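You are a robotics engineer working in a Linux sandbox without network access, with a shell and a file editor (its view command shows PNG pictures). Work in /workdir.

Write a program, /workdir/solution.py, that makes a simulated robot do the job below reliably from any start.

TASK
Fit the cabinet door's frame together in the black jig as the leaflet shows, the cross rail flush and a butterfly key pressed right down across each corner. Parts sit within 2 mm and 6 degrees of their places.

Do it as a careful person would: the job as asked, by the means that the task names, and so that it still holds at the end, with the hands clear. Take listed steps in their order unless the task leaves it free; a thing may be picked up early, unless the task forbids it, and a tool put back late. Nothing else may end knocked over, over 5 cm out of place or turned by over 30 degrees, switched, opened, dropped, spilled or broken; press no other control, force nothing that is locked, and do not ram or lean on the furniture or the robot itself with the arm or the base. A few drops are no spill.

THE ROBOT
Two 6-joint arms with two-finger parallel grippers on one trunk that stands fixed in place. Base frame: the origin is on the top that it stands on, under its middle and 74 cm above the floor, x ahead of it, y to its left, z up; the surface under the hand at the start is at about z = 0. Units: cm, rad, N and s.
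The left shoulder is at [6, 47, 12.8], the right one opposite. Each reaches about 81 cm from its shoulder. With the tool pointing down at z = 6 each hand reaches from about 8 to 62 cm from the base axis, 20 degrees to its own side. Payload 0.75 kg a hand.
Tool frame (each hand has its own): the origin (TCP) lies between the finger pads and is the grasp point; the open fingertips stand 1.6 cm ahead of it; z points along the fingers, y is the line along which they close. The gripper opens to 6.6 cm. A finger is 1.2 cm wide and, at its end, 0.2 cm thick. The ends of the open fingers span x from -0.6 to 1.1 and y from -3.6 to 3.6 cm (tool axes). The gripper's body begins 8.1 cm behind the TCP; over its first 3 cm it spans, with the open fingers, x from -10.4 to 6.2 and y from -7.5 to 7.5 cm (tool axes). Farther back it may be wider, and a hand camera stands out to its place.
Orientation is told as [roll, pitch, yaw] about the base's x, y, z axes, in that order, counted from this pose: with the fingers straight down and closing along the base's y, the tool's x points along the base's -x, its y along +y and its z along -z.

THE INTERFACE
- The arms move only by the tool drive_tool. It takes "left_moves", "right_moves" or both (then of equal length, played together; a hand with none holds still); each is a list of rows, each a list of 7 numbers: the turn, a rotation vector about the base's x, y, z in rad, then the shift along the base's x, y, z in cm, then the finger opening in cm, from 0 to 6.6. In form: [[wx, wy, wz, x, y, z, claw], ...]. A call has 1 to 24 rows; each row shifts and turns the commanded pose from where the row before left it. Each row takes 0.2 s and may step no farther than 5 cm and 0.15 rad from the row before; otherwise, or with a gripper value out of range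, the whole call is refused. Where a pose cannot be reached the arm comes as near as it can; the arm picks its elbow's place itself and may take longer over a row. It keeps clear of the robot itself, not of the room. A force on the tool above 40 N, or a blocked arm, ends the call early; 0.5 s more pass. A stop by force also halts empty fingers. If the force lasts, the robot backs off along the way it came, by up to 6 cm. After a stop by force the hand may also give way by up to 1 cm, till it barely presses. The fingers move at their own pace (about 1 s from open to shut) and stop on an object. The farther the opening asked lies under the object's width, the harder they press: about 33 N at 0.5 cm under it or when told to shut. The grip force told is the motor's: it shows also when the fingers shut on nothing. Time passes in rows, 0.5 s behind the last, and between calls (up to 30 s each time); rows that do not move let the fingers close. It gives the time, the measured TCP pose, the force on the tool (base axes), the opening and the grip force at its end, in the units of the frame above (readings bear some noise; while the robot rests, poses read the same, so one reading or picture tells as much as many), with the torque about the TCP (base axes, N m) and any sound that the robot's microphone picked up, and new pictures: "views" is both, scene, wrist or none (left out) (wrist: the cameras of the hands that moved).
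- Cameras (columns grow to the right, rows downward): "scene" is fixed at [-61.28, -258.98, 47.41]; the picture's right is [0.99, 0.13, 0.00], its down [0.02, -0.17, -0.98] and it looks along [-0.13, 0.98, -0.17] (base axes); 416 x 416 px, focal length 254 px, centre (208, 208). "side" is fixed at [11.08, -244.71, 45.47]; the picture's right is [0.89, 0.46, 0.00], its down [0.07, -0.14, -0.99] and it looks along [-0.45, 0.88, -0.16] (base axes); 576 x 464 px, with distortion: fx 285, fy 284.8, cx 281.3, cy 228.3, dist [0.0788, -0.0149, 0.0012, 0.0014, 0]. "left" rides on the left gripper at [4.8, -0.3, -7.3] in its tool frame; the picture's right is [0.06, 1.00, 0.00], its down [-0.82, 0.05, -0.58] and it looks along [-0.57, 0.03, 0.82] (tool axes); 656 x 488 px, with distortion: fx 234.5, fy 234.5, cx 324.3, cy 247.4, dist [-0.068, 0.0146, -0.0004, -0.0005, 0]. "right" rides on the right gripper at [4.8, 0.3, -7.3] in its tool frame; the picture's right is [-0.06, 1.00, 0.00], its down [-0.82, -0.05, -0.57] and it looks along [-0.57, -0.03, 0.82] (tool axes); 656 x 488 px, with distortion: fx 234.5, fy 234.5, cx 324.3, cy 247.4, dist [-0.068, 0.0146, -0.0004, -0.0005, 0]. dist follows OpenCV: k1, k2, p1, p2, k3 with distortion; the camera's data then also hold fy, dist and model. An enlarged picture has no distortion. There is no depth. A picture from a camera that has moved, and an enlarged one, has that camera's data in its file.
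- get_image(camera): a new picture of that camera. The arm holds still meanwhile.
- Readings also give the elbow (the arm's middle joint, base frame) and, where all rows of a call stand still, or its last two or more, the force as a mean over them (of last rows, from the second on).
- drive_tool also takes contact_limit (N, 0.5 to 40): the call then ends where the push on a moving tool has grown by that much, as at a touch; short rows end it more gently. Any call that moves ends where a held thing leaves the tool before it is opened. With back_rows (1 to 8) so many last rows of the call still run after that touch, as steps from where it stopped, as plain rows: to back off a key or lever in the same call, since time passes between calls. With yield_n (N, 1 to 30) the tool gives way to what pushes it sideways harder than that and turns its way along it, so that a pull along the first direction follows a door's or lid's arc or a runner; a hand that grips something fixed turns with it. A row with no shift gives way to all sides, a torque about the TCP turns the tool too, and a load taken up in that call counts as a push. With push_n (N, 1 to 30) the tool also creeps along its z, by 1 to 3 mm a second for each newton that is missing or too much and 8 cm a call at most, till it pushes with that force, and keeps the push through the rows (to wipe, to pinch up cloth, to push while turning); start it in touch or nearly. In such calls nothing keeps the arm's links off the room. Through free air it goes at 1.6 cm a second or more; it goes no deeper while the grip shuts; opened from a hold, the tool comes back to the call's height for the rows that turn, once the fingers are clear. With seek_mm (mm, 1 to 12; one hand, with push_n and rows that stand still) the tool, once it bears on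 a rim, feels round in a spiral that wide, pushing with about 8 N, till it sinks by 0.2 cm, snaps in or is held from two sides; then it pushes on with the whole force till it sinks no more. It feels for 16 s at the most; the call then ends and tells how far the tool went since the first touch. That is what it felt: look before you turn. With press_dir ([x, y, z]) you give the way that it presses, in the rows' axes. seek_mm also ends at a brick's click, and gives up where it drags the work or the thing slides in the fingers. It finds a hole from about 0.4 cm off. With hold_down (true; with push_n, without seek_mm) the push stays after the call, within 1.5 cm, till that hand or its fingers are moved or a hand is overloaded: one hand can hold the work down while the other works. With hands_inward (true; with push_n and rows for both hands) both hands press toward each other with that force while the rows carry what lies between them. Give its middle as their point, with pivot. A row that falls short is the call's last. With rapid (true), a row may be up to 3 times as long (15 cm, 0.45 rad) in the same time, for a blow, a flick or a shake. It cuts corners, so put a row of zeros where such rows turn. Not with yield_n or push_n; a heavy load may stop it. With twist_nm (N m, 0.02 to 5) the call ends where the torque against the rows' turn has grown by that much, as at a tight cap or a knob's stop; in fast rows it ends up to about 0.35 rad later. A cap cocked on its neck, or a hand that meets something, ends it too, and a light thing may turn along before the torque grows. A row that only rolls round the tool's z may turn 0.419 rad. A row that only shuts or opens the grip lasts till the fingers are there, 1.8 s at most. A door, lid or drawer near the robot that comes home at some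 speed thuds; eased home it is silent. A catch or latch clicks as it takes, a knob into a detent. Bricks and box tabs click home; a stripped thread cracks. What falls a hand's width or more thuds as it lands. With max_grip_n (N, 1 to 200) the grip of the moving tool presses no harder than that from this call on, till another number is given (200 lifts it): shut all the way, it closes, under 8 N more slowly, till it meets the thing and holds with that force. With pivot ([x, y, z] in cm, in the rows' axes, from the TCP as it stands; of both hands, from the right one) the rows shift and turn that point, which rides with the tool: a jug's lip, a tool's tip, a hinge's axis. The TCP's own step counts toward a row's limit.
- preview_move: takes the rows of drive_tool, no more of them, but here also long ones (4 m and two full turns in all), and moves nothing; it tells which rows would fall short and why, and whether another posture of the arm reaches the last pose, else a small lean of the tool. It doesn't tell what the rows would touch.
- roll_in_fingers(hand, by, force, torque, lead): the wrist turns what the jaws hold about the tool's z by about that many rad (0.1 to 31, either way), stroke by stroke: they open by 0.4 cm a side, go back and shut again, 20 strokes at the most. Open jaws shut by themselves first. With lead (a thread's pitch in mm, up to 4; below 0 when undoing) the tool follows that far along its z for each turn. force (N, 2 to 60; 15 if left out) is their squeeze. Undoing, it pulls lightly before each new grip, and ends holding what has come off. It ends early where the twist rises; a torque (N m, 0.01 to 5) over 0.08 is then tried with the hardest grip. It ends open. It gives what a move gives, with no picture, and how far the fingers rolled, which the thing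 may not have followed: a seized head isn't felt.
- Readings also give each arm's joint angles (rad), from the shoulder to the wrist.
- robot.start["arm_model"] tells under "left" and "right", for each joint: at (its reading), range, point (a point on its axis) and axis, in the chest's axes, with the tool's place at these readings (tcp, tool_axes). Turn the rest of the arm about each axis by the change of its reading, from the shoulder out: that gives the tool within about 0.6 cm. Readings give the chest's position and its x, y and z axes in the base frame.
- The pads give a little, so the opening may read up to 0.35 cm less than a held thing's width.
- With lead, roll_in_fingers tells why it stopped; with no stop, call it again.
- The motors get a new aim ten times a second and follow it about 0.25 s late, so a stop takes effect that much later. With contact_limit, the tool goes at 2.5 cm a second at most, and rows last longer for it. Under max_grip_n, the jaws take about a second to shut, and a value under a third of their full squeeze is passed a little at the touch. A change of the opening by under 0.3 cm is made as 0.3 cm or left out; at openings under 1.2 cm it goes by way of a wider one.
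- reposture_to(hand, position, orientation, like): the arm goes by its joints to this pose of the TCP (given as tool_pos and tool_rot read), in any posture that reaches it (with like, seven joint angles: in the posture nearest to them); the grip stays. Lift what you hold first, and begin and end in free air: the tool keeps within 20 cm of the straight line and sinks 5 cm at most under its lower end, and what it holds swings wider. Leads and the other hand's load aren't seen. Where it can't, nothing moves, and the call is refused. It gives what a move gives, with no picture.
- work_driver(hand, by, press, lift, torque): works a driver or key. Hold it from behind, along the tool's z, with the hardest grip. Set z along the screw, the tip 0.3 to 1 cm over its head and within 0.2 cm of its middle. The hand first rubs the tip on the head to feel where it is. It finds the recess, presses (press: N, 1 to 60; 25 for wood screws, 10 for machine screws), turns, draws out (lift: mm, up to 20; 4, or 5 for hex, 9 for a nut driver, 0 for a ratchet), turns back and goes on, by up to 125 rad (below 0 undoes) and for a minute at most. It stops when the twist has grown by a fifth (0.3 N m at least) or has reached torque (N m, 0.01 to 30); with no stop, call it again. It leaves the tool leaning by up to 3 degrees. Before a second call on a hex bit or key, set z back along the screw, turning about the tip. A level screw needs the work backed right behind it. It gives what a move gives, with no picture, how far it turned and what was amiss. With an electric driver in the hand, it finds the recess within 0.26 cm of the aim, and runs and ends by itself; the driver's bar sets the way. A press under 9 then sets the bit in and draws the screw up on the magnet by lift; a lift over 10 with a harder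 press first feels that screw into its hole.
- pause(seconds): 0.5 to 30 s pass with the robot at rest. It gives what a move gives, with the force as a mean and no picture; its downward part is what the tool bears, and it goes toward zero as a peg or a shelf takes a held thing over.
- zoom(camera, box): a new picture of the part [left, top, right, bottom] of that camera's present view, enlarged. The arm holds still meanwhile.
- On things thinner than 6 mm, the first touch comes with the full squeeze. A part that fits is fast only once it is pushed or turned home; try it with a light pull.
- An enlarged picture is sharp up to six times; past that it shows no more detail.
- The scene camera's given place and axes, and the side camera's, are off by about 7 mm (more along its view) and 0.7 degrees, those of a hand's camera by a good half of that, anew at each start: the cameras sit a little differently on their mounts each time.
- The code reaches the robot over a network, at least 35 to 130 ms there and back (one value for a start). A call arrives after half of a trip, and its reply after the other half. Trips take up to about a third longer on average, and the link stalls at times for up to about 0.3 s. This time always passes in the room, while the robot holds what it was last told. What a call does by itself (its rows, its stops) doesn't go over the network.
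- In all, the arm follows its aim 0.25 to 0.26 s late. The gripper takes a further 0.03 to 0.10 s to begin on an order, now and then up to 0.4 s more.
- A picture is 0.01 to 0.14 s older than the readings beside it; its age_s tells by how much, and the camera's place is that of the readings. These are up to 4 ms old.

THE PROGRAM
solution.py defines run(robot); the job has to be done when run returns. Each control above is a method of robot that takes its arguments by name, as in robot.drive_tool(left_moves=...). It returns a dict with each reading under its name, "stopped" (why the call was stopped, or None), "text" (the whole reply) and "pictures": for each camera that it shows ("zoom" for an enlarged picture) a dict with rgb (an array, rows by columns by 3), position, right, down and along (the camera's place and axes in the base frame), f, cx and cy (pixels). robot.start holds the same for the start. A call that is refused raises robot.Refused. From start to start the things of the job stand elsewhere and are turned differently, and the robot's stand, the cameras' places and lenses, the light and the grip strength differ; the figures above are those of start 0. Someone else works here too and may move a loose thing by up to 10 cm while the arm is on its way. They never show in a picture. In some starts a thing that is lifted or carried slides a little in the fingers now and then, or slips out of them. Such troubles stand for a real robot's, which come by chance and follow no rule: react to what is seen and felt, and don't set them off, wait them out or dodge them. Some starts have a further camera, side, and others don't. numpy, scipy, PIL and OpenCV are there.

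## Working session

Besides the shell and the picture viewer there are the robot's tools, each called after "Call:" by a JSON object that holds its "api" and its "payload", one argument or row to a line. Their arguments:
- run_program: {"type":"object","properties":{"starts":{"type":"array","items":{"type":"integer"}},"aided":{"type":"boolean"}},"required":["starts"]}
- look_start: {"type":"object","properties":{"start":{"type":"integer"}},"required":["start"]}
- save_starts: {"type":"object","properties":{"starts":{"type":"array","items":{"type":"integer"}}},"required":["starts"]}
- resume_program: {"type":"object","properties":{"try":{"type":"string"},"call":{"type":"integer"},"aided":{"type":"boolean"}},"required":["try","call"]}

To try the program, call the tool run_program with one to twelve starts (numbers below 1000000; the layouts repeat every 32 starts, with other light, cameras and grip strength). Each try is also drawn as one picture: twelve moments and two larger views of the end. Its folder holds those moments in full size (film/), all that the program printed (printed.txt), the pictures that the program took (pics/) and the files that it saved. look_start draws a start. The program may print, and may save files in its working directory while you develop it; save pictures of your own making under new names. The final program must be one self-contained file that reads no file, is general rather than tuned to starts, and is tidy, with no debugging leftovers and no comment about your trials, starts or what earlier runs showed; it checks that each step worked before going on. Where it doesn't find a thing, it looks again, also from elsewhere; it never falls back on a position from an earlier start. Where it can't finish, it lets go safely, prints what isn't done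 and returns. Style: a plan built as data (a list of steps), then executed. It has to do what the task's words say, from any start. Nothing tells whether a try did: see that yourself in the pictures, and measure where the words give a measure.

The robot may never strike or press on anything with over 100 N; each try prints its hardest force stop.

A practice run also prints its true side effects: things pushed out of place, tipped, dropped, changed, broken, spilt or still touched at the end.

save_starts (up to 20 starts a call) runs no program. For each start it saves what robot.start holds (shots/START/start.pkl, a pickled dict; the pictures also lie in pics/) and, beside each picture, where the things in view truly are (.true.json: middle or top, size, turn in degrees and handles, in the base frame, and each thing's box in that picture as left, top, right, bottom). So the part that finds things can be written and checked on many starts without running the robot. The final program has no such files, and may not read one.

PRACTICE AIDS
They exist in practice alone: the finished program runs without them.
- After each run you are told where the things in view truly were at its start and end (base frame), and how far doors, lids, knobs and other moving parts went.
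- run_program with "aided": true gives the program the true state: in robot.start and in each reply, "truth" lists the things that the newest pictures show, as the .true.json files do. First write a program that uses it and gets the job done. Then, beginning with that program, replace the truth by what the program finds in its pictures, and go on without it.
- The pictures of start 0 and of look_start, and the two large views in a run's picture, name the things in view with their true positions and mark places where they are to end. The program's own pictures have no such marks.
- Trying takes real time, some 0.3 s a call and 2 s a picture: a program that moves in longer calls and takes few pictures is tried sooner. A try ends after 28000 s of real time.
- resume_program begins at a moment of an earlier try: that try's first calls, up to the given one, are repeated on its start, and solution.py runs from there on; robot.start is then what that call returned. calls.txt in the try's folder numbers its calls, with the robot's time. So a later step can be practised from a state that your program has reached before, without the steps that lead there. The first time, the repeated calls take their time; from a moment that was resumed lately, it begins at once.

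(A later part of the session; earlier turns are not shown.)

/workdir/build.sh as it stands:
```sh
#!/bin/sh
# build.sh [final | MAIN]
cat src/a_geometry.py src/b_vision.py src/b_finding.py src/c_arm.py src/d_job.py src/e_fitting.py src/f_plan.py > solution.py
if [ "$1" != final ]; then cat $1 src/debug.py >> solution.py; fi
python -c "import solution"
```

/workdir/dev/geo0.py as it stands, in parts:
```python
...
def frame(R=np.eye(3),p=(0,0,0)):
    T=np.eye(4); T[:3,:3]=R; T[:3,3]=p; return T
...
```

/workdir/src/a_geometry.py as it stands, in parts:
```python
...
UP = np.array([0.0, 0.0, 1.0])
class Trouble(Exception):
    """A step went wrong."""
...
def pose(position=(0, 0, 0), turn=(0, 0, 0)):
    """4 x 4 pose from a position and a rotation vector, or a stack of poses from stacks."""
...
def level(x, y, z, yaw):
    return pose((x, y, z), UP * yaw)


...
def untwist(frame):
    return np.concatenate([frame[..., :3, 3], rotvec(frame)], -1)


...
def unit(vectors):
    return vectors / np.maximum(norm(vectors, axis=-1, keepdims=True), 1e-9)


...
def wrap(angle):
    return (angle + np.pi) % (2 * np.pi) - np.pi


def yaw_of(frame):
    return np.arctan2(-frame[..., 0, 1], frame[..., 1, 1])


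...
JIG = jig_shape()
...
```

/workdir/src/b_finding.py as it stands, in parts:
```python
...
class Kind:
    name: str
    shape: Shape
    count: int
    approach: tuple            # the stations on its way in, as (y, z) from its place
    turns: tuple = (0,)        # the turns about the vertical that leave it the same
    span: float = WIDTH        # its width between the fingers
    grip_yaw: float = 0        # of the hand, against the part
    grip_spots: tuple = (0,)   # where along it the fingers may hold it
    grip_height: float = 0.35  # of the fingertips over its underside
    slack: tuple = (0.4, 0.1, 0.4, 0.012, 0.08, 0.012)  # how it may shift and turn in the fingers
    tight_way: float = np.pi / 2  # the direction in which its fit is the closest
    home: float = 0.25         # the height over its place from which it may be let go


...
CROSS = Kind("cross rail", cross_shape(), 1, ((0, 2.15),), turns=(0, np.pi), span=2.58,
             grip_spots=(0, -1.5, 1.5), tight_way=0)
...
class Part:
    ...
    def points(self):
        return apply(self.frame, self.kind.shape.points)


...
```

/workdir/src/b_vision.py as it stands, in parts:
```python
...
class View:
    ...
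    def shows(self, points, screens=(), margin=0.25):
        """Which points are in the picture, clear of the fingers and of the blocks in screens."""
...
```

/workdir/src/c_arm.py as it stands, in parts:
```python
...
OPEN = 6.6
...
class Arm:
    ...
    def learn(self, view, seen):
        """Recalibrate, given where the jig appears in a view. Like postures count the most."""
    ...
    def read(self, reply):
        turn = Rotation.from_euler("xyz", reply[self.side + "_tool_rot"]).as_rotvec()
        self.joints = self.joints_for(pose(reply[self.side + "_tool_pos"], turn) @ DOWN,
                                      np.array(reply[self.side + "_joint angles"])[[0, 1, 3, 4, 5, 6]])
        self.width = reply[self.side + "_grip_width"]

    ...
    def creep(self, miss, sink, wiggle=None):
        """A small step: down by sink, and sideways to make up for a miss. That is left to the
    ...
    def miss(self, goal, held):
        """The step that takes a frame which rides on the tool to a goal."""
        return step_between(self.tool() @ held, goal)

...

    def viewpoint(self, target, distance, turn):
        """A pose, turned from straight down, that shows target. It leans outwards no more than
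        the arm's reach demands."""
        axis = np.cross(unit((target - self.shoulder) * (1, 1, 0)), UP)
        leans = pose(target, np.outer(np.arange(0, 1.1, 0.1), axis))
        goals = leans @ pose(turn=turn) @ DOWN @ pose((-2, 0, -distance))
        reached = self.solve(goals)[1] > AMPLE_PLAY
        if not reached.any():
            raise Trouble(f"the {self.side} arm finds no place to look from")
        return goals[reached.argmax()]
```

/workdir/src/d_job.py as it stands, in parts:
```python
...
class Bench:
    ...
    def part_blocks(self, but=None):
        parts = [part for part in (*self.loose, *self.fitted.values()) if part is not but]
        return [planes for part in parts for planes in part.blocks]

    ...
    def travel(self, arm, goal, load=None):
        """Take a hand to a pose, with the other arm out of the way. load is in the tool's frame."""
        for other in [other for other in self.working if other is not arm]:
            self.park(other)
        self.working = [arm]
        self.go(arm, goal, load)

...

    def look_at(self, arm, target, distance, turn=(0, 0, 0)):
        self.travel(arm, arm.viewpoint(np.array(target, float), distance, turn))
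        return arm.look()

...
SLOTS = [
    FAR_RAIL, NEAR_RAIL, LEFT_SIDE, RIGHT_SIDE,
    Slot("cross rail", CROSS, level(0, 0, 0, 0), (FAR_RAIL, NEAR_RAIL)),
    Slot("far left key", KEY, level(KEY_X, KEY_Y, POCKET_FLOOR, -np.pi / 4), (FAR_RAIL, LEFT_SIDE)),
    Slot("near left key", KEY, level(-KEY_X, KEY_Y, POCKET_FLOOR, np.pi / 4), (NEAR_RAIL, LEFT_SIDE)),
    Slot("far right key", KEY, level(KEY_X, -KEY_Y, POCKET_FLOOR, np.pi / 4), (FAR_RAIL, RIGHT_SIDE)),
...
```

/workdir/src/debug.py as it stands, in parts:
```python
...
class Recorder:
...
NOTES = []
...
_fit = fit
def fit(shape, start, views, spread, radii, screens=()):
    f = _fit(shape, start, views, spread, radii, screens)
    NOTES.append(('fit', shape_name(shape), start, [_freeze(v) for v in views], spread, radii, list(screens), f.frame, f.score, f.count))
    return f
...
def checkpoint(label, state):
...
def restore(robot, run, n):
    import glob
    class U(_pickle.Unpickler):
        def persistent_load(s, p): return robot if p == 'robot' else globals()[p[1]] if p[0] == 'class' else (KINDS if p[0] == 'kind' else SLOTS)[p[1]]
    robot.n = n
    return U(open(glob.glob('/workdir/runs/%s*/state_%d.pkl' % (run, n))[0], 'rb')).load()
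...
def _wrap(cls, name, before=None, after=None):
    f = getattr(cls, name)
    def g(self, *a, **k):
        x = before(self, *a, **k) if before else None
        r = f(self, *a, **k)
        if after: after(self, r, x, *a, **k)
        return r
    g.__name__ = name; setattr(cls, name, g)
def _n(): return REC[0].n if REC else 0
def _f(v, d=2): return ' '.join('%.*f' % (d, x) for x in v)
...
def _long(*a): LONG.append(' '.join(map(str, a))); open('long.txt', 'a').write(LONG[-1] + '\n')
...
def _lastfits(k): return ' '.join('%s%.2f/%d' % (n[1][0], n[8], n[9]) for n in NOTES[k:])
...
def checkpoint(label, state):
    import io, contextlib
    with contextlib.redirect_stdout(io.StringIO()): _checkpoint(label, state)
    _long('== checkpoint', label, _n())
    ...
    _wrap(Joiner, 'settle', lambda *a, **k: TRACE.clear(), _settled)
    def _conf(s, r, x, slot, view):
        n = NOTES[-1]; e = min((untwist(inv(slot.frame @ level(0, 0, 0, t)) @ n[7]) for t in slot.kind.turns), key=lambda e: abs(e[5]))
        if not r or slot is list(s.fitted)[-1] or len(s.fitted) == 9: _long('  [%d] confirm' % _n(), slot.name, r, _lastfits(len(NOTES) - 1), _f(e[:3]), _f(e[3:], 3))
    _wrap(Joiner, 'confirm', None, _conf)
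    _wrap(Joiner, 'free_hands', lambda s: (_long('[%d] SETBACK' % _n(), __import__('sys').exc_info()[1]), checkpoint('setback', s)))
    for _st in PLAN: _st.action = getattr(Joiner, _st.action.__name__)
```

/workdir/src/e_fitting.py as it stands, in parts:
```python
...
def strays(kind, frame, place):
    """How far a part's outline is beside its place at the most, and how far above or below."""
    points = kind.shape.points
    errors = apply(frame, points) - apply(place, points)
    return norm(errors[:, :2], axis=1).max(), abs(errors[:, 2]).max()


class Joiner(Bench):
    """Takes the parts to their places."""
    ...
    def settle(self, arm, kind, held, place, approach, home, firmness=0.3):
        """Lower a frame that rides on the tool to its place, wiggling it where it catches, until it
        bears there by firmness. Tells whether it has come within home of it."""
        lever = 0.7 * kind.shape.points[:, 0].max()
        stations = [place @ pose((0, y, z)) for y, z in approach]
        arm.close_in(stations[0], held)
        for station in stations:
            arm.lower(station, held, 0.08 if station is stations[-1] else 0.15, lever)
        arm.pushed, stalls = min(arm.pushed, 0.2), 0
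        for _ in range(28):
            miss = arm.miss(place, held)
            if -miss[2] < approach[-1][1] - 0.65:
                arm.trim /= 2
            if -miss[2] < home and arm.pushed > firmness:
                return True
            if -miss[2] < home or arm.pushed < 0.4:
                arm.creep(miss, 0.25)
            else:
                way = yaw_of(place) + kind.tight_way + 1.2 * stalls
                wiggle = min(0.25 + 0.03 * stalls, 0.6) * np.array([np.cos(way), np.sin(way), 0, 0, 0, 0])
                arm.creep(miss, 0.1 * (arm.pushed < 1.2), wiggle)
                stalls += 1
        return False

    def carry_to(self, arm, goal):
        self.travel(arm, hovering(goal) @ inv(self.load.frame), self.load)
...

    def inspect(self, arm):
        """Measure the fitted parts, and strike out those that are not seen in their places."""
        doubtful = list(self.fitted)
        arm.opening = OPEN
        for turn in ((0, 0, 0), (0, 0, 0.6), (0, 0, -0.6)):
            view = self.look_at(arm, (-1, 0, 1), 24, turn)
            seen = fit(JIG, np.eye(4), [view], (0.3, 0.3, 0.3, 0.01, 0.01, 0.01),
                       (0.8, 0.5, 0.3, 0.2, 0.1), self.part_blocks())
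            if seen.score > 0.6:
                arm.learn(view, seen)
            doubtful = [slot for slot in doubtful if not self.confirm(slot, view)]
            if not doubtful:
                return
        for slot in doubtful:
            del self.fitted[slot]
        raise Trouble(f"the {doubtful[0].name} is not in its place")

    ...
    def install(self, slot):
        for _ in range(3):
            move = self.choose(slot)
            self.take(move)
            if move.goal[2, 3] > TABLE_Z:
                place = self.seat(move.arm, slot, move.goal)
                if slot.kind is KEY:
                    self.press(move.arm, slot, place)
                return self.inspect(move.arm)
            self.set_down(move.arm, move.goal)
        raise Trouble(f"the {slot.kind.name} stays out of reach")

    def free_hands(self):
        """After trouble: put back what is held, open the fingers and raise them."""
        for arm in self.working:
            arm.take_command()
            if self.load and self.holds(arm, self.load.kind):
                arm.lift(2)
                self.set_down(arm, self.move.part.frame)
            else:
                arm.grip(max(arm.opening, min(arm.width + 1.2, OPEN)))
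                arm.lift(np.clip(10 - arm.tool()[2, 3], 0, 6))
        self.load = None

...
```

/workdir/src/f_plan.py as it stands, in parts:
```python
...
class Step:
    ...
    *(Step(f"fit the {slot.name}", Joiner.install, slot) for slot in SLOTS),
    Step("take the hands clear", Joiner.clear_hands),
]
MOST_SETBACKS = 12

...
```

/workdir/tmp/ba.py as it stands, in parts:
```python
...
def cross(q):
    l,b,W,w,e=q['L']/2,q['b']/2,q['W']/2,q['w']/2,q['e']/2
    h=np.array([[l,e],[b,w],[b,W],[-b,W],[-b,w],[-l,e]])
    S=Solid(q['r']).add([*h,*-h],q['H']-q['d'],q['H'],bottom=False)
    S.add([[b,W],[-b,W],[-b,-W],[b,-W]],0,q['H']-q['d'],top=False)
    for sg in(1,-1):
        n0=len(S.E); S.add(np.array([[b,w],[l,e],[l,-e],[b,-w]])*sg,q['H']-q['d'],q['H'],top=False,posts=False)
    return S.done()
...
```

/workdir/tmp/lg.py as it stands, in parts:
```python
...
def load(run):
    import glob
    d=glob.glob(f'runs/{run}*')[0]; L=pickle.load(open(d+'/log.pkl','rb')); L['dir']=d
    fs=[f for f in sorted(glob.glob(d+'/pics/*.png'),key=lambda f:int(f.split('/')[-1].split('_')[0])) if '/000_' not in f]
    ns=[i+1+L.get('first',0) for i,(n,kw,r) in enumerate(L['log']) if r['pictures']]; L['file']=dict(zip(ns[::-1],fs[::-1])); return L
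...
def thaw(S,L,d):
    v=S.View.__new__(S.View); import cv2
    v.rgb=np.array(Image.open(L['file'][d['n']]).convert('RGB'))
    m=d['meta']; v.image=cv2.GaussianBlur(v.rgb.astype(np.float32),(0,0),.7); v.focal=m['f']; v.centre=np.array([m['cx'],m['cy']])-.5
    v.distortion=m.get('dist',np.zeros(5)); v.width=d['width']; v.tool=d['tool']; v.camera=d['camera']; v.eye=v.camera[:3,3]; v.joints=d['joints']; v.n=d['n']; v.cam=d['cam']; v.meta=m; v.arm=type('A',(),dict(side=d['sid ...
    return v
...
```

View /workdir/tmp/a.png

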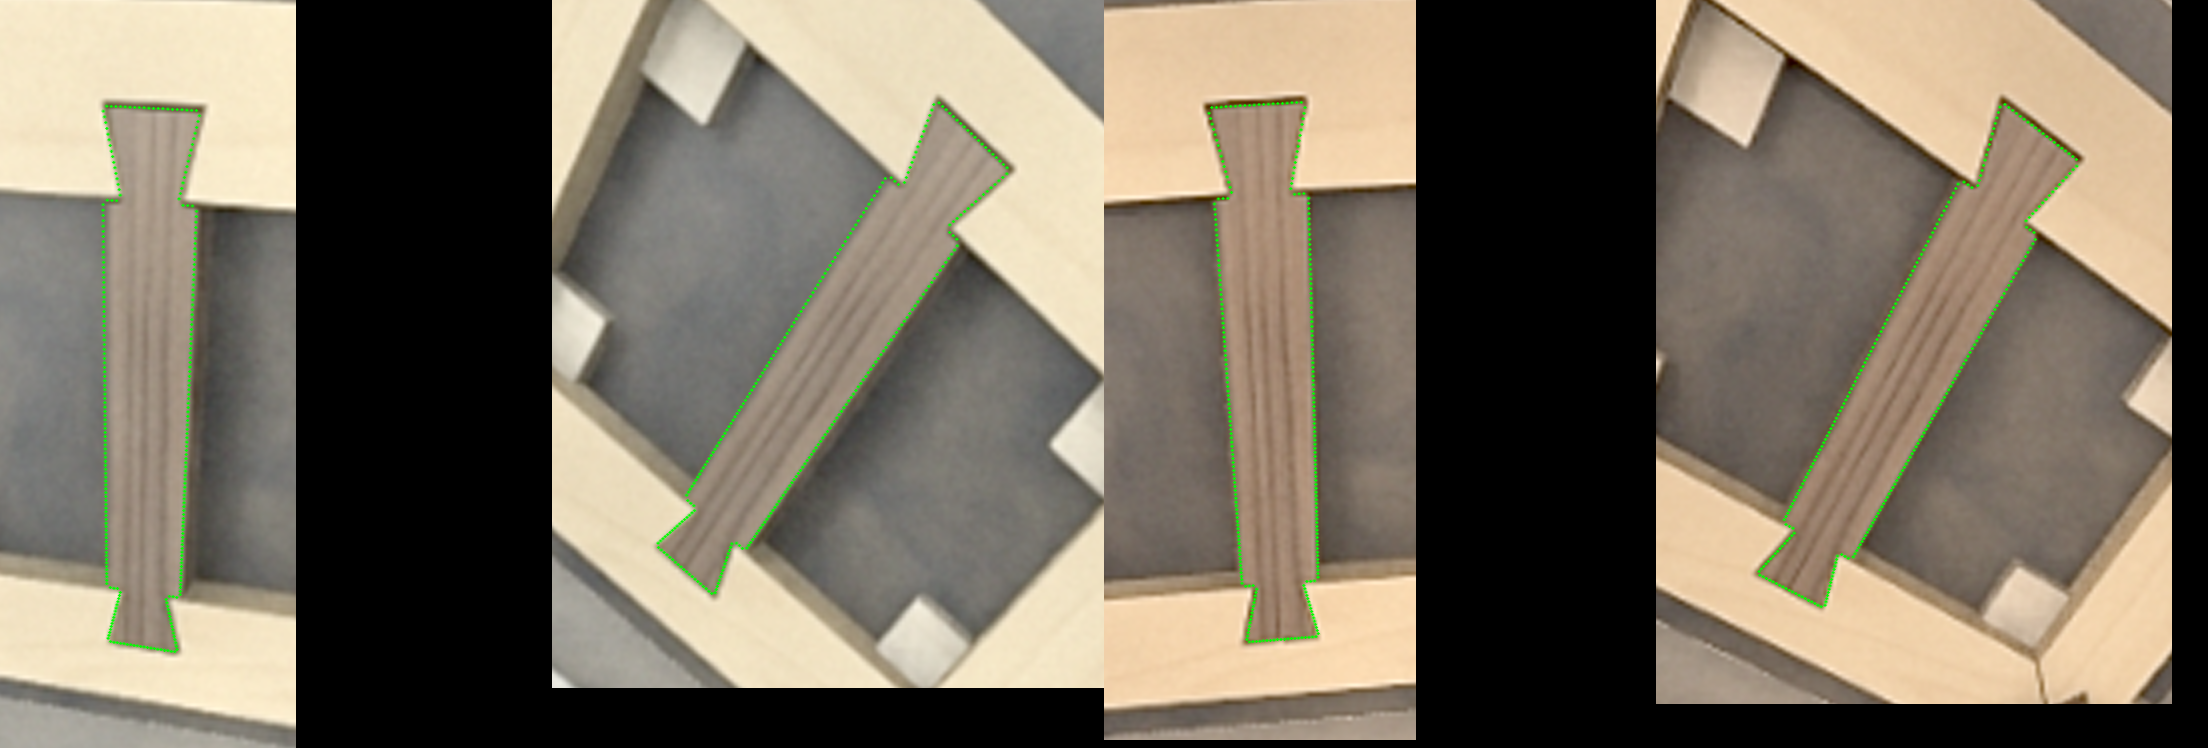

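```bash
cd /workdir && python - <<'E'
import re
p='src/c_arm.py'; s=open(p).read()
s=s.replace('''    def viewpoint(self, target, distance, turn):
        """A pose, turned from straight down, that shows target. It leans outwards no more than
        the arm's reach demands."""
        axis = np.cross(unit((target - self.shoulder) * (1, 1, 0)), UP)
        leans = pose(target, np.outer(np.arange(0, 1.1, 0.1), axis))
''','''    def viewpoint(self, target, distance, turn, lean):
        """A pose, turned from straight down, that shows target. It leans outwards by lean, or more
        where the arm's reach demands it."""
        axis = np.cross(unit((target - self.shoulder) * (1, 1, 0)), UP)
        leans = pose(target, np.outer(np.arange(lean, 1.1, 0.1), axis))
''')
open(p,'w').write(s)
p='src/d_job.py'; s=open(p).read()
s=s.replace('''    def look_at(self, arm, target, distance, turn=(0, 0, 0)):
        self.travel(arm, arm.viewpoint(np.array(target, float), distance, turn))
''','''    def look_at(self, arm, target, distance, turn=(0, 0, 0), lean=0):
        self.travel(arm, arm.viewpoint(np.array(target, float), distance, turn, lean))
''')
open(p,'w').write(s)
E
cat > tmp/main.py <<'E'
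def run(robot):
    j = restore(robot, '032', 425)
    j.fitted[SLOTS[4]] = Part(CROSS, np.eye(4))
    for arm in j.arms[::-1]:
        arm.opening = OPEN
        for yaw in (0, 0.7, -0.7):
            for d, lean in ((18, 0), (18, 0.8)):
                view = j.look_at(arm, (-1, 0, 1), d, (0, 0, yaw), lean)
                seen = fit(JIG, np.eye(4), [view], (0.3, 0.3, 0.3, 0.01, 0.01, 0.01), (0.8, 0.5, 0.3, 0.2, 0.1), j.part_blocks())
                if seen.score > 0.6: arm.learn(view, seen)
                s2 = fit(JIG, np.eye(4), [view], (0.3, 0.3, 0.3, 0.01, 0.01, 0.01), (0.2, 0.1), j.part_blocks())
                print(arm.side, yaw, lean, view.eye, '%.2f/%d' % (seen.score, seen.count), untwist(seen.frame), untwist(s2.frame)[:3])
                fit(CROSS.shape, np.eye(4), [view], (0.1,) * 6, (0.2,), j.part_blocks(j.fitted[SLOTS[4]]))
    checkpoint('x', j)
E
./build.sh tmp/main.py
```

```text
(no output)
```

Call:
{"api": "resume_program", "payload": {
  "try": "032_start0",
  "call": 425,
  "aided": true
}}

```text
start 0: the program ran to its end; ended at 701 s after 28 calls; force stops 0; side effects: none; picture: runs/033_start0/film.png
truly, at the start (base frame, cm): long maple rail middle [34.6, 17.5, 0.9], turned 175.0 degrees; long maple rail middle [37.6, 25.2, 0.9], turned 1.0 degrees; short maple side middle [28.0, -26.0, 0.9], turned -5.0 degrees; short maple side middle [39.4, -33.7, 0.9], turned 172.0 degrees; walnut cross rail middle [28.7, 37.5, 0.9], turned 178.0 degrees; walnut butterfly key middle [25.3, -38.2, 1.0], turned 110.0 degrees; walnut butterfly key middle [22.2, -44.6, 1.0], turned 51.0 degrees; walnut butterfly key middle [35.6, -47.4, 1.0], turned 120.0 degrees; walnut butterfly key middle [43.2, -39.6, 1.0], turned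 5.0 degrees; cabinet door leaflet middle [62.0, -3.3, 13.3], turned -89.0 degrees
truly, at the end (base frame, cm): long maple rail middle [28.5, -5.0, 2.4], turned -90.0 degrees; long maple rail middle [43.5, -5.1, 2.4], turned 90.0 degrees; short maple side middle [36.0, -16.0, 2.4], turned 0.0 degrees; short maple side middle [35.9, 6.0, 2.4], turned 180.0 degrees; walnut cross rail middle [36.0, -5.0, 2.4], turned 180.0 degrees; walnut butterfly key middle [25.3, -38.2, 1.0], turned 110.0 degrees; walnut butterfly key middle [22.2, -44.6, 1.0], turned 51.0 degrees; walnut butterfly key middle [35.6, -47.4, 1.0], turned 120.0 degrees; walnut butterfly key middle [43.3, 5.7, 3.1], turned 135.0 degrees; cabinet door leaflet middle [62.0, -3.3, 13.3], turned -89.0 degrees; maple guide bar middle [29.5, -87.0, 0.9], turned 0.0 degrees; new sanding sleeve middle [31.0, 43.5, 3.8], turned -90.0 degrees
right 0 0 [-4.148  0.381 26.95 ] 0.79/208 [0.007 0.009 0.025 0.    0.002 0.   ] [0.004 0.001 0.005]
right 0 0.8 [-14.831 -14.64   17.929] 0.99/208 [-0.022  0.009  0.027 -0.     0.    -0.002] [-0.007 -0.007  0.011]
right 0.7 0 [-5.102 -3.862 26.221] 0.84/296 [-0.008  0.007 -0.026 -0.002 -0.002 -0.001] [-0.004  0.008 -0.018]
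right 0.7 0.8 [-13.836 -16.428  17.017] 0.94/268 [-0.032 -0.104  0.089 -0.001  0.001 -0.001] [-0.019 -0.013  0.028]
right -0.7 0 [-3.199  2.506 26.37 ] 0.86/275 [-0.008 -0.016  0.016  0.    -0.003  0.   ] [-0.008 -0.004  0.009]
right -0.7 0.8 [-14.269 -13.035  19.82 ] 0.98/236 [ 0.064  0.054 -0.069  0.     0.     0.   ] [ 0.022  0.009 -0.031]
left 0 0 [-6.182  4.503 26.262] 0.75/217 [-0.031  0.004 -0.049  0.002  0.002  0.001] [-0.023 -0.012 -0.029]
left 0 0.8 [-12.499  15.359  17.838] 0.86/205 [-0.024  0.147  0.172  0.005 -0.005  0.006] [-0.01   0.013  0.029]
left 0.7 0 [-5.376  2.978 25.721] 0.83/281 [-0.007 -0.022 -0.04   0.001 -0.001 -0.001] [-0.004 -0.008 -0.027]
left 0.7 0.8 [-12.125  14.331  19.23 ] 0.95/247 [-0.013 -0.034  0.012  0.003 -0.002  0.001] [-0.002 -0.006 -0.002]
left -0.7 0 [-6.372  8.242 24.252] 0.85/288 [ 0.02  -0.002 -0.004 -0.001 -0.     0.001] [ 0.006  0.    -0.011]
left -0.7 0.8 [-11.445  16.884  17.13 ] 0.87/261 [ 0.01  -0.019  0.038 -0.     0.    -0.001] [ 0.013 -0.003 -0.002]
calls 453 real 28 s, cpu 2 s
```

```bash
cd /workdir && cat > tmp/c2.py <<'E'
import sys; sys.path[:0]=['tmp']
from lg import *; import solution as S, cv2, time
L=load('033')
class R: pass
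j=S.restore(R(),'033',453)
V=[thaw(S,L,n[3][0]) for n in L['notes'] if n[0]=='fit' and n[1]=='CROSS']
for slot,part in j.fitted.items():
    print(slot.name)
    scr=[*S.JIG.blocks,*j.part_blocks(part)]
    for k in range(0,12,2):
        vs=V[k:k+2]; out=[]
        home=min((slot.frame@S.level(0,0,0,t) for t in slot.kind.turns),key=lambda f:abs(S.wrap(S.yaw_of(f)-S.yaw_of(part.frame))))
        for st,radii in ((home,(.3,.2,.1)),(home,(1.2,.8,.5,.3,.2,.1)),(home@S.pose((0,0,-.45),(0,.06,0)),(1.2,.8,.5,.3,.2,.1))):
            f=S._fit(part.kind.shape,st,vs,(.2,.2,.4,.04,.04,.02),radii,scr)
            out.append('%.2f/%d %.2f %.2f'%(f.score,f.count,*S.strays(part.kind,f.frame,home)))
        print('  ',' | '.join(out))
E
python tmp/c2.py; python tmp/ov.py 033 426 440 0.9 3
```

```text
far rail
   0.93/541 0.11 0.07 | 0.93/541 0.11 0.07 | 0.93/541 0.11 0.08
   0.83/699 0.08 0.04 | 0.83/699 0.08 0.04 | 0.83/697 0.09 0.05
   0.86/700 0.10 0.07 | 0.86/700 0.10 0.07 | 0.86/700 0.10 0.08
   0.88/585 0.09 0.15 | 0.88/586 0.09 0.14 | 0.88/585 0.08 0.13
   0.85/704 0.12 0.14 | 0.85/704 0.12 0.14 | 0.85/704 0.12 0.13
   0.82/697 0.11 0.08 | 0.82/697 0.11 0.08 | 0.82/697 0.11 0.07
near rail
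   0.94/612 0.04 0.05 | 0.94/612 0.04 0.05 | 0.94/612 0.04 0.04
   0.90/492 0.12 0.26 | 0.90/492 0.12 0.26 | 0.90/492 0.12 0.25
   1.00/461 0.05 0.04 | 1.00/461 0.05 0.03 | 1.00/461 0.05 0.04
   0.91/477 0.06 0.14 | 0.91/477 0.06 0.14 | 0.92/477 0.06 0.15
   0.94/441 0.07 0.09 | 0.94/441 0.07 0.09 | 0.94/442 0.06 0.10
   0.96/460 0.08 0.11 | 0.95/460 0.08 0.11 | 0.96/460 0.08 0.12
left side
   0.84/466 0.11 0.07 | 0.85/466 0.12 0.08 | 0.85/467 0.10 0.06
   0.89/452 0.12 0.08 | 0.88/453 0.11 0.07 | 0.88/451 0.11 0.06
   0.93/295 0.11 0.08 | 0.93/295 0.11 0.08 | 0.93/295 0.11 0.07
   0.97/305 0.07 0.13 | 0.97/305 0.06 0.13 | 0.97/305 0.06 0.15
   0.89/369 0.07 0.04 | 0.89/369 0.07 0.04 | 0.89/369 0.07 0.03
   0.98/281 0.14 0.12 | 0.98/281 0.15 0.12 | 0.98/281 0.14 0.10
right side
   0.87/384 0.10 0.04 | 0.87/384 0.10 0.04 | 0.87/384 0.10 0.02
   0.86/341 0.07 0.22 | 0.86/341 0.07 0.22 | 0.86/341 0.07 0.22
   0.86/449 0.08 0.03 | 0.86/449 0.08 0.03 | 0.86/449 0.08 0.04
   0.83/508 0.08 0.11 | 0.83/507 0.08 0.12 | 0.82/507 0.09 0.13
   0.86/367 0.11 0.04 | 0.86/367 0.11 0.05 | 0.87/370 0.14 0.08
   0.85/527 0.09 0.08 | 0.86/525 0.09 0.08 | 0.84/525 0.12 0.10
far left key
   0.85/110 0.13 0.11 | 0.86/110 0.13 0.11 | 0.85/109 0.15 0.13
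   0.77/164 0.11 0.15 | 0.76/164 0.11 0.16 | 0.73/163 0.11 0.14
   0.91/165 0.10 0.12 | 0.90/165 0.10 0.12 | 0.88/165 0.12 0.13
   1.00/2 0.14 0.01 | 1.00/2 0.14 0.01 | 1.00/3 0.18 0.55
   0.81/176 0.07 0.05 | 0.82/176 0.07 0.05 | 0.80/176 0.06 0.01
   0.87/180 0.07 0.08 | 0.88/180 0.07 0.08 | 0.87/179 0.07 0.08
cross rail
   0.81/577 0.10 0.07 | 0.82/577 0.10 0.08 | 0.81/553 0.10 0.11
   0.87/581 0.10 0.09 | 0.88/583 0.10 0.09 | 0.88/574 0.11 0.09
   0.83/585 0.12 0.07 | 0.83/585 0.12 0.07 | 0.83/546 0.11 0.12
   0.74/588 0.09 0.05 | 0.74/588 0.09 0.05 | 0.73/588 0.09 0.04
   0.79/588 0.10 0.07 | 0.79/588 0.09 0.07 | 0.77/588 0.09 0.07
   0.73/588 0.08 0.06 | 0.73/588 0.08 0.06 | 0.72/588 0.08 0.06
```

View /workdir/tmp/a.png

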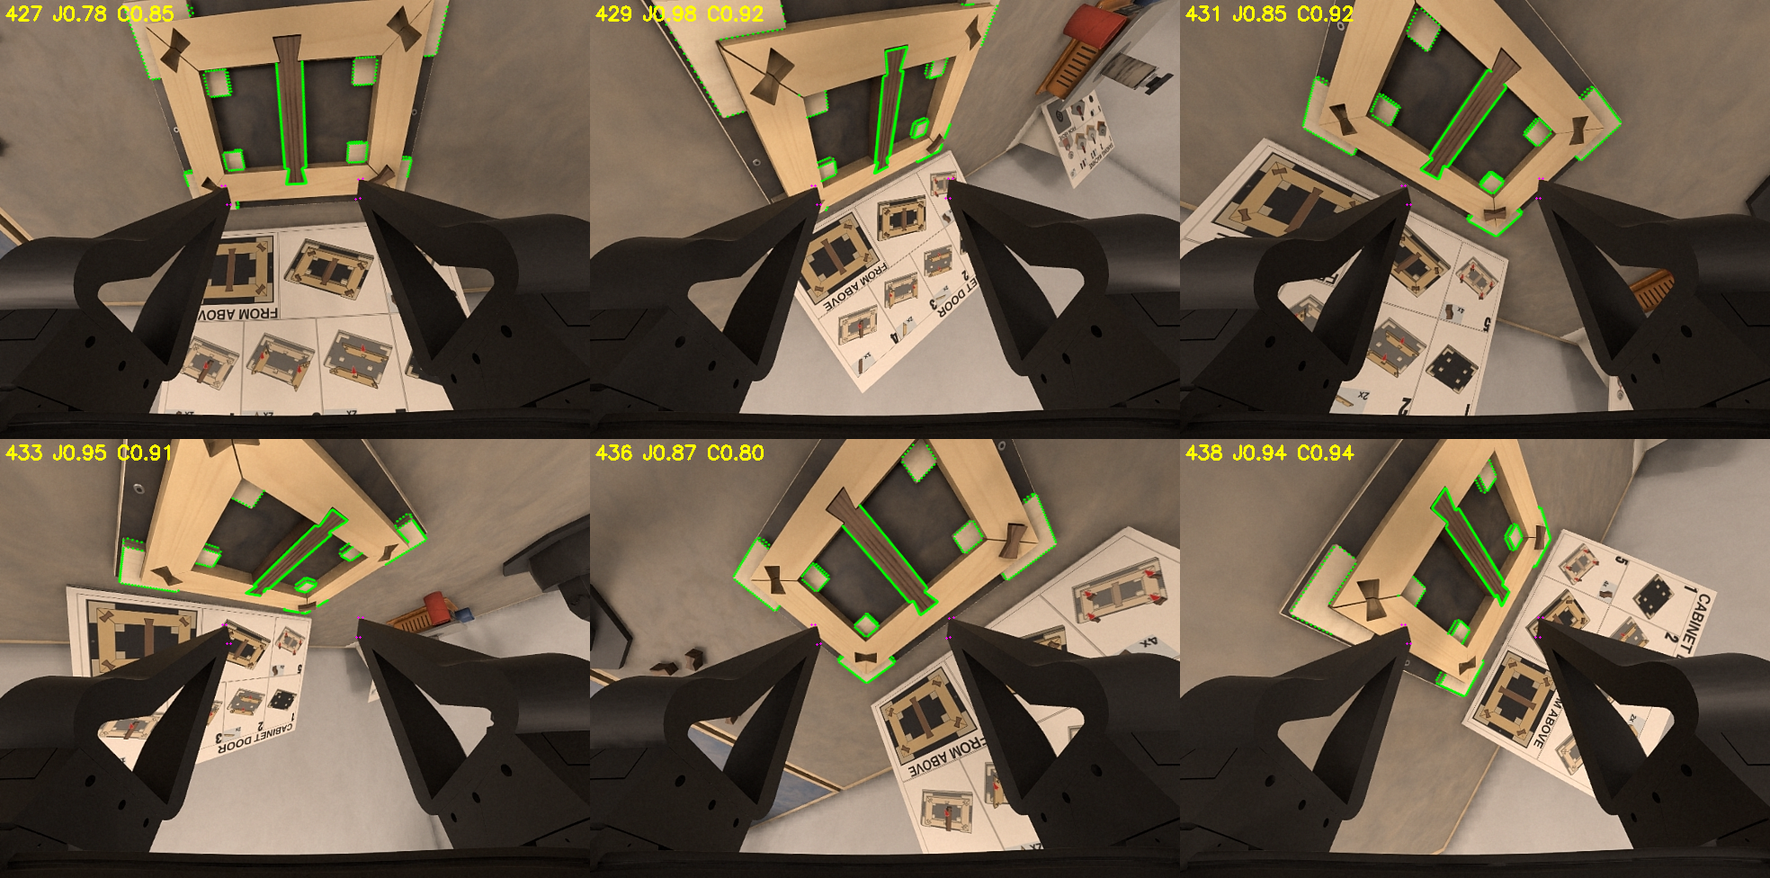

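```bash
cd /workdir && python - <<'E'
p='src/e_fitting.py'; s=open(p).read()
a=s.index('    def inspect(self, arm):'); b=s.index('    # Steps')
s=s[:a]+'''    def sight(self, arm, yaw, lean):
        """A view of the jig, by which the arm is recalibrated."""
        view = self.look_at(arm, (-3, 0, 1), 21, (0, 0, yaw), lean)
        seen = fit(JIG, np.eye(4), [view], (0.3, 0.3, 0.3, 0.01, 0.01, 0.01),
                   (0.8, 0.5, 0.3, 0.2, 0.1), self.part_blocks())
        if seen.score > 0.6:
            arm.learn(view, seen)
        return view

    def inspect(self, arm, slots):
        """Measure fitted parts in pairs of views, and strike out those not seen in their places."""
        arm.opening = OPEN
        for yaw in (0, 0.7, -0.7):
            views = [self.sight(arm, yaw, lean) for lean in (0, 0.8)]
            slots = [slot for slot in slots if not self.confirm(slot, views)]
            if not slots:
                return
        for slot in slots:
            del self.fitted[slot]
        raise Trouble(f"the {slots[0].name} is not in its place")

    def confirm(self, slot, views):
        part, shape = self.fitted[slot], slot.kind.shape
        if min(view.shows(part.points[shape.on_top]).mean() for view in views) < 0.5:
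            return False
        near, far = (fit(shape, part.frame, views, (0.2, 0.2, 0.4, 0.04, 0.04, 0.02), radii,
                         [*JIG.blocks, *self.part_blocks(part)])
                     for radii in ((0.3, 0.2, 0.1), (1.2, 0.8, 0.5, 0.3, 0.2, 0.1)))
        seen = far if far.score > near.score + 0.05 else near
        places = [slot.frame @ level(0, 0, 0, turn) for turn in part.kind.turns]
        beside, above = min(strays(part.kind, seen.frame, place) for place in places)
        if seen.score < 0.6 or beside > 0.35 or above > 0.3:
            return False
        part.frame = level(*seen.frame[:2, 3], slot.frame[2, 3], yaw_of(seen.frame))
        return True

'''+s[b:]
s=s.replace("return self.inspect(move.arm)","return self.inspect(move.arm, [slot])")
s=s.replace('''            if -miss[2] < home and arm.pushed > firmness:
                return True
            if -miss[2] < home or arm.pushed < 0.4:
                arm.creep(miss, 0.25)
            else:''','''            if -miss[2] < home:
                if arm.pushed > firmness:
                    return True
                arm.creep(miss, max(0.25, firmness / 4))
            elif arm.pushed < 0.4:
                arm.creep(miss, 0.25)
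            elif stalls < 14:''')
s=s.replace('''                stalls += 1
        return False''','''                stalls += 1
            else:
                break
        return False''')
s=s.replace("min(0.25 + 0.03 * stalls, 0.6)","min(0.25 + 0.04 * stalls, 0.6)")
s=s.replace('''    def free_hands(self):''','''    def check_all(self):
        self.inspect(self.working[0], list(self.fitted))

    def free_hands(self):''')
open(p,'w').write(s)
p='src/b_finding.py'; s=open(p).read()
s=s.replace("home: float = 0.25  ","home: float = 0.3   ")
open(p,'w').write(s)
p='src/f_plan.py'; s=open(p).read()
s=s.replace('''    Step("take the hands''','''    Step("check the whole frame", Joiner.check_all),
    Step("take the hands''').replace("MOST_SETBACKS = 12","MOST_SETBACKS = 3")
open(p,'w').write(s)
p='src/debug.py'; s=open(p).read()
a=s.index("    def _conf("); b=s.index("    _wrap(Joiner, 'free_hands'")
s=s[:a]+'''    def _conf(s, r, x, slot, views):
        if len(NOTES) == x: return _long('  [%d] confirm' % _n(), slot.name, 'unseen')
        n = NOTES[-1] if NOTES[-1][8] > NOTES[-2][8] + .05 else NOTES[-2]
        e = min((untwist(inv(slot.frame @ level(0, 0, 0, t)) @ n[7]) for t in slot.kind.turns), key=lambda e: abs(e[5]))
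        _long('  [%d] confirm' % _n(), slot.name, r, _lastfits(x), _f(e[:3]), _f(e[3:], 3))
        if not r: print('?', end=' ')
    _wrap(Joiner, 'confirm', lambda *a: len(NOTES), _conf)
'''+s[b:]
open(p,'w').write(s)
E
./build.sh; cat > tmp/c3.py <<'E'
import sys; sys.path[:0]=['tmp']
from lg import *; import solution as S, cv2, time
L=load('033')
class R: pass
j=S.restore(R(),'033',453)
V=[thaw(S,L,n[3][0]) for n in L['notes'] if n[0]=='fit' and n[1]=='CROSS']
for slot in S.SLOTS[6:]:
    j.fitted[slot]=S.Part(S.KEY,slot.frame)
    for k in range(0,12,2): j.confirm(slot,V[k:k+2])
    del j.fitted[slot]
print('\n'.join(S.LONG))
E
python tmp/c3.py; rm -f long.txt
```

```text
? ? ? ? ? ? ? ? ? ? ? ?   [0] confirm near left key False K0.39/180 K0.39/176 -0.18 -0.23 0.15 -0.009 -0.011 0.007
  [0] confirm near left key False K0.34/181 K0.38/164 -0.07 -0.16 0.03 0.014 0.011 0.011
  [0] confirm near left key unseen
  [0] confirm near left key False K0.60/146 K0.61/146 -0.03 0.09 -0.47 -0.004 0.001 0.017
  [0] confirm near left key False K0.55/149 K0.55/149 -0.01 0.08 -0.48 0.003 -0.009 0.022
  [0] confirm near left key unseen
  [0] confirm far right key unseen
  [0] confirm far right key False K0.46/179 K0.47/170 -0.11 0.28 0.04 -0.018 -0.018 0.000
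  [0] confirm far right key False K0.35/175 K0.59/145 -0.05 -0.11 -0.75 0.016 0.011 -0.002
  [0] confirm far right key unseen
  [0] confirm far right key False K0.52/164 K0.48/164 0.01 -0.00 -0.06 -0.005 -0.003 -0.002
  [0] confirm far right key False K0.44/160 K0.46/160 0.08 -0.12 -0.20 -0.004 -0.004 0.001
  [0] confirm near right key False K0.59/154 K0.70/148 0.09 -0.05 -0.60 -0.009 -0.005 0.003
  [0] confirm near right key unseen
  [0] confirm near right key False K0.71/149 K0.70/149 0.03 -0.02 -0.57 -0.018 0.019 -0.005
  [0] confirm near right key False K0.25/182 K0.54/146 0.05 -0.05 -0.77 0.018 0.030 -0.014
  [0] confirm near right key unseen
  [0] confirm near right key False K0.24/176 K0.50/145 0.05 -0.07 -0.77 0.012 0.008 -0.005
```

Call:
{"api": "run_program", "payload": {
  "starts": [0,1,2],
  "aided": true
}}

```text
start 0: the program ran to its end; ended at 599 s after 412 calls; force stops 0; side effects: none; picture: runs/034_start0/film.png
truly, at the start (base frame, cm): long maple rail middle [34.6, 17.5, 0.9], turned 175.0 degrees; long maple rail middle [37.6, 25.2, 0.9], turned 1.0 degrees; short maple side middle [28.0, -26.0, 0.9], turned -5.0 degrees; short maple side middle [39.4, -33.7, 0.9], turned 172.0 degrees; walnut cross rail middle [28.7, 37.5, 0.9], turned 178.0 degrees; walnut butterfly key middle [25.3, -38.2, 1.0], turned 110.0 degrees; walnut butterfly key middle [22.2, -44.6, 1.0], turned 51.0 degrees; walnut butterfly key middle [35.6, -47.4, 1.0], turned 120.0 degrees; walnut butterfly key middle [43.2, -39.6, 1.0], turned 5.0 degrees; cabinet door leaflet middle [62.0, -3.3, 13.3], turned -89.0 degrees
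truly, at the end (base frame, cm): long maple rail middle [28.5, -4.9, 2.4], turned -90.0 degrees; long maple rail middle [43.5, -5.0, 2.4], turned 90.0 degrees; short maple side middle [35.9, -16.0, 2.4], turned 0.0 degrees; short maple side middle [36.1, 6.0, 2.4], turned -180.0 degrees; walnut cross rail middle [36.0, -4.8, 2.9], turned -179.0 degrees; walnut butterfly key middle [25.3, -38.2, 1.0], turned 110.0 degrees; walnut butterfly key middle [22.2, -44.6, 1.0], turned 51.0 degrees; walnut butterfly key middle [35.6, -47.4, 1.0], turned 120.0 degrees; walnut butterfly key middle [43.2, -39.6, 1.0], turned 5.0 degrees; worn sanding sleeve middle [38.0, 61.0, 12.4], turned -90.0 degrees; new sanding sleeve middle [31.0, 43.5, 3.8], turned -90.0 degrees; maple guide bar middle [29.5, -87.0, 0.9], turned 0.0 degrees; blue scrap tray middle [34.0, 83.5, 1.8], turned -90.0 degrees
[67] survey llsscbbbb tall 2 cal [6, 6]
l10/1 l10/0 Setback in 'fit the left side': something is under the right hand
[231] survey cbb tall 3 cal [10, 6]
Setback in 'fit the left side': no short side is to be seen
  [234] STOPPED stopped in row 14 (right hand): the held thing left the tool; the commanded pose is now the measured one
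[275] survey sscbbbb tall 2 cal [10, 6]
s16/1 s11/0 c15/4 ? ? ? Setback in 'fit the cross rail': the cross rail is not in its place
Not done: fit the cross rail; fit the far left key; fit the near left key; fit the far right key; fit the near right key; check the whole frame; take the hands clear
calls 412 real 328 s, cpu 27 s

start 1: the program ran to its end; ended at 458 s after 297 calls; force stops 0; side effects: none; picture: runs/034_start1/film.png
truly, at the start (base frame, cm): long maple rail middle [39.8, 20.1, 0.9], turned -1.0 degrees; long maple rail middle [34.0, 27.9, 0.9], turned -6.0 degrees; short maple side middle [24.5, -20.0, 0.9], turned 0.0 degrees; short maple side middle [28.2, -29.2, 0.9], turned -171.0 degrees; walnut cross rail middle [39.7, 37.7, 0.9], turned -26.0 degrees; walnut butterfly key middle [32.2, -37.0, 1.0], turned -12.0 degrees; walnut butterfly key middle [13.9, -27.9, 1.0], turned -71.0 degrees; walnut butterfly key middle [43.3, -36.5, 1.0], turned 79.0 degrees; walnut butterfly key middle [49.8, -34.0, 1.0], turned -1.0 degrees; cabinet door leaflet middle [56.5, -5.5, 13.3], turned -91.0 degrees; new sanding sleeve middle [26.0, 48.5, 3.8], turned -90.0 degrees
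truly, at the end (base frame, cm): long maple rail middle [23.5, 0.0, 2.4], turned -90.0 degrees; long maple rail middle [38.5, 0.1, 2.4], turned 90.0 degrees; short maple side middle [8.8, -0.2, 0.9], turned 47.0 degrees; short maple side middle [28.2, -29.2, 0.9], turned -171.0 degrees; walnut cross rail middle [39.7, 37.7, 0.9], turned -26.0 degrees; walnut butterfly key middle [32.2, -37.0, 1.0], turned -12.0 degrees; walnut butterfly key middle [13.9, -27.9, 1.0], turned -71.0 degrees; walnut butterfly key middle [43.3, -36.5, 1.0], turned 79.0 degrees; walnut butterfly key middle [49.8, -34.0, 1.0], turned -1.0 degrees; spindle knob middle [33.0, 66.0, 18.7], turned -90.0 degrees; worn sanding sleeve middle [33.0, 66.0, 12.4], turned -90.0 degrees; new sanding sleeve middle [26.0, 48.5, 3.8], turned -90.0 degrees; maple guide bar middle [24.5, -82.0, 0.9], turned 0.0 degrees; blue scrap tray middle [29.0, 88.5, 1.8], turned -90.0 degrees
[67] survey llsscbbbb tall 2 cal [6, 6]
l11/2 l9/0 s16/0   [193] TEXT ["left hand out of reach, approached as far as the arm can: row 1 (row 1: the arm would meet the robot's body; short by 0.4 cm and 0.0 rad)"]
Setback in 'fit the left side': the left arm was stopped (None)
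[235] survey sscbbbb tall 2 cal [10, 6]
  [243] TEXT ["left hand out of reach, approached as far as the arm can: row 1 (row 1: the arm would meet the robot's body; short by 0.4 cm and 0.017 rad)"]
Setback in 'fit the left side': the left arm was stopped (None)
[285] survey sscbbbb tall 2 cal [10, 6]
  [292] TEXT ["left hand out of reach, approached as far as the arm can: row 1 (row 1: the arm would meet the robot's body; short by 0.3 cm and 0.0 rad)"]
Setback in 'fit the left side': the left arm was stopped (None)
Not done: fit the left side; fit the right side; fit the cross rail; fit the far left key; fit the near left key; fit the far right key; fit the near right key; check the whole frame; take the hands clear
calls 297 real 227 s, cpu 26 s

start 2: the program ran to its end; ended at 785 s after 542 calls; force stops 0; side effects: none; picture: runs/034_start2/film.png
truly, at the start (base frame, cm): long maple rail middle [27.1, -5.9, 0.9], turned 0.0 degrees; long maple rail middle [21.4, 5.0, 0.9], turned -162.0 degrees; short maple side middle [15.5, -28.2, 0.9], turned -121.0 degrees; short maple side middle [13.0, -66.7, 0.9], turned 167.0 degrees; walnut cross rail middle [45.0, 12.9, 0.9], turned 149.0 degrees; walnut butterfly key middle [33.4, -54.3, 1.0], turned 80.0 degrees; walnut butterfly key middle [16.2, -55.3, 1.0], turned 68.0 degrees; walnut butterfly key middle [51.8, -69.8, 1.0], turned -156.0 degrees; walnut butterfly key middle [45.1, -46.2, 1.0], turned -95.0 degrees; new sanding sleeve middle [31.0, 23.5, 3.8], turned -90.0 degrees; cabinet door leaflet middle [61.7, -27.1, 13.3], turned -87.0 degrees; worn sanding sleeve middle [38.0, 41.0, 12.4], turned -90.0 degrees
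truly, at the end (base frame, cm): long maple rail middle [43.5, -25.0, 2.4], turned 90.0 degrees; long maple rail middle [28.5, -25.0, 2.4], turned -90.0 degrees; short maple side middle [35.9, -36.0, 2.4], turned 0.0 degrees; walnut cross rail middle [36.0, -25.0, 2.4], turned 0.0 degrees; walnut butterfly key middle [16.2, -55.3, 1.0], turned 68.0 degrees; walnut butterfly key middle [51.7, -69.8, 1.0], turned -156.0 degrees; walnut butterfly key middle [45.1, -46.2, 1.0], turned -95.0 degrees; blue scrap tray middle [34.0, 63.5, 1.8], turned -90.0 degrees; worn sanding sleeve middle [38.0, 41.0, 12.4], turned -90.0 degrees; sanding machine leaflet middle [62.4, 62.5, 13.3], turned -90.0 degrees
[69] survey llsscbbbb tall 2 cal [6, 6]
l13/2 l10/2 s14/0 s18/0   [261] STOPPED stopped in row 5 (left hand): the held thing left the tool; the commanded pose is now the measured one
Setback in 'fit the cross rail': the left arm was stopped (stopped in row 5 (left hand): the held thing left the tool; the commanded pose is now the measured one)
[302] survey cbbbb tall 2 cal [6, 14]
c15/0 c13/0 b9/0 b23/14! Setback in 'fit the far left key': the far left key does not go right down
[488] survey bbb tall 2 cal [6, 16]
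Setback in 'fit the far left key': something is under the right hand
b11/0 Not done: fit the far left key; fit the near left key; fit the far right key; fit the near right key; check the whole frame; take the hands clear
calls 542 real 413 s, cpu 29 s
```

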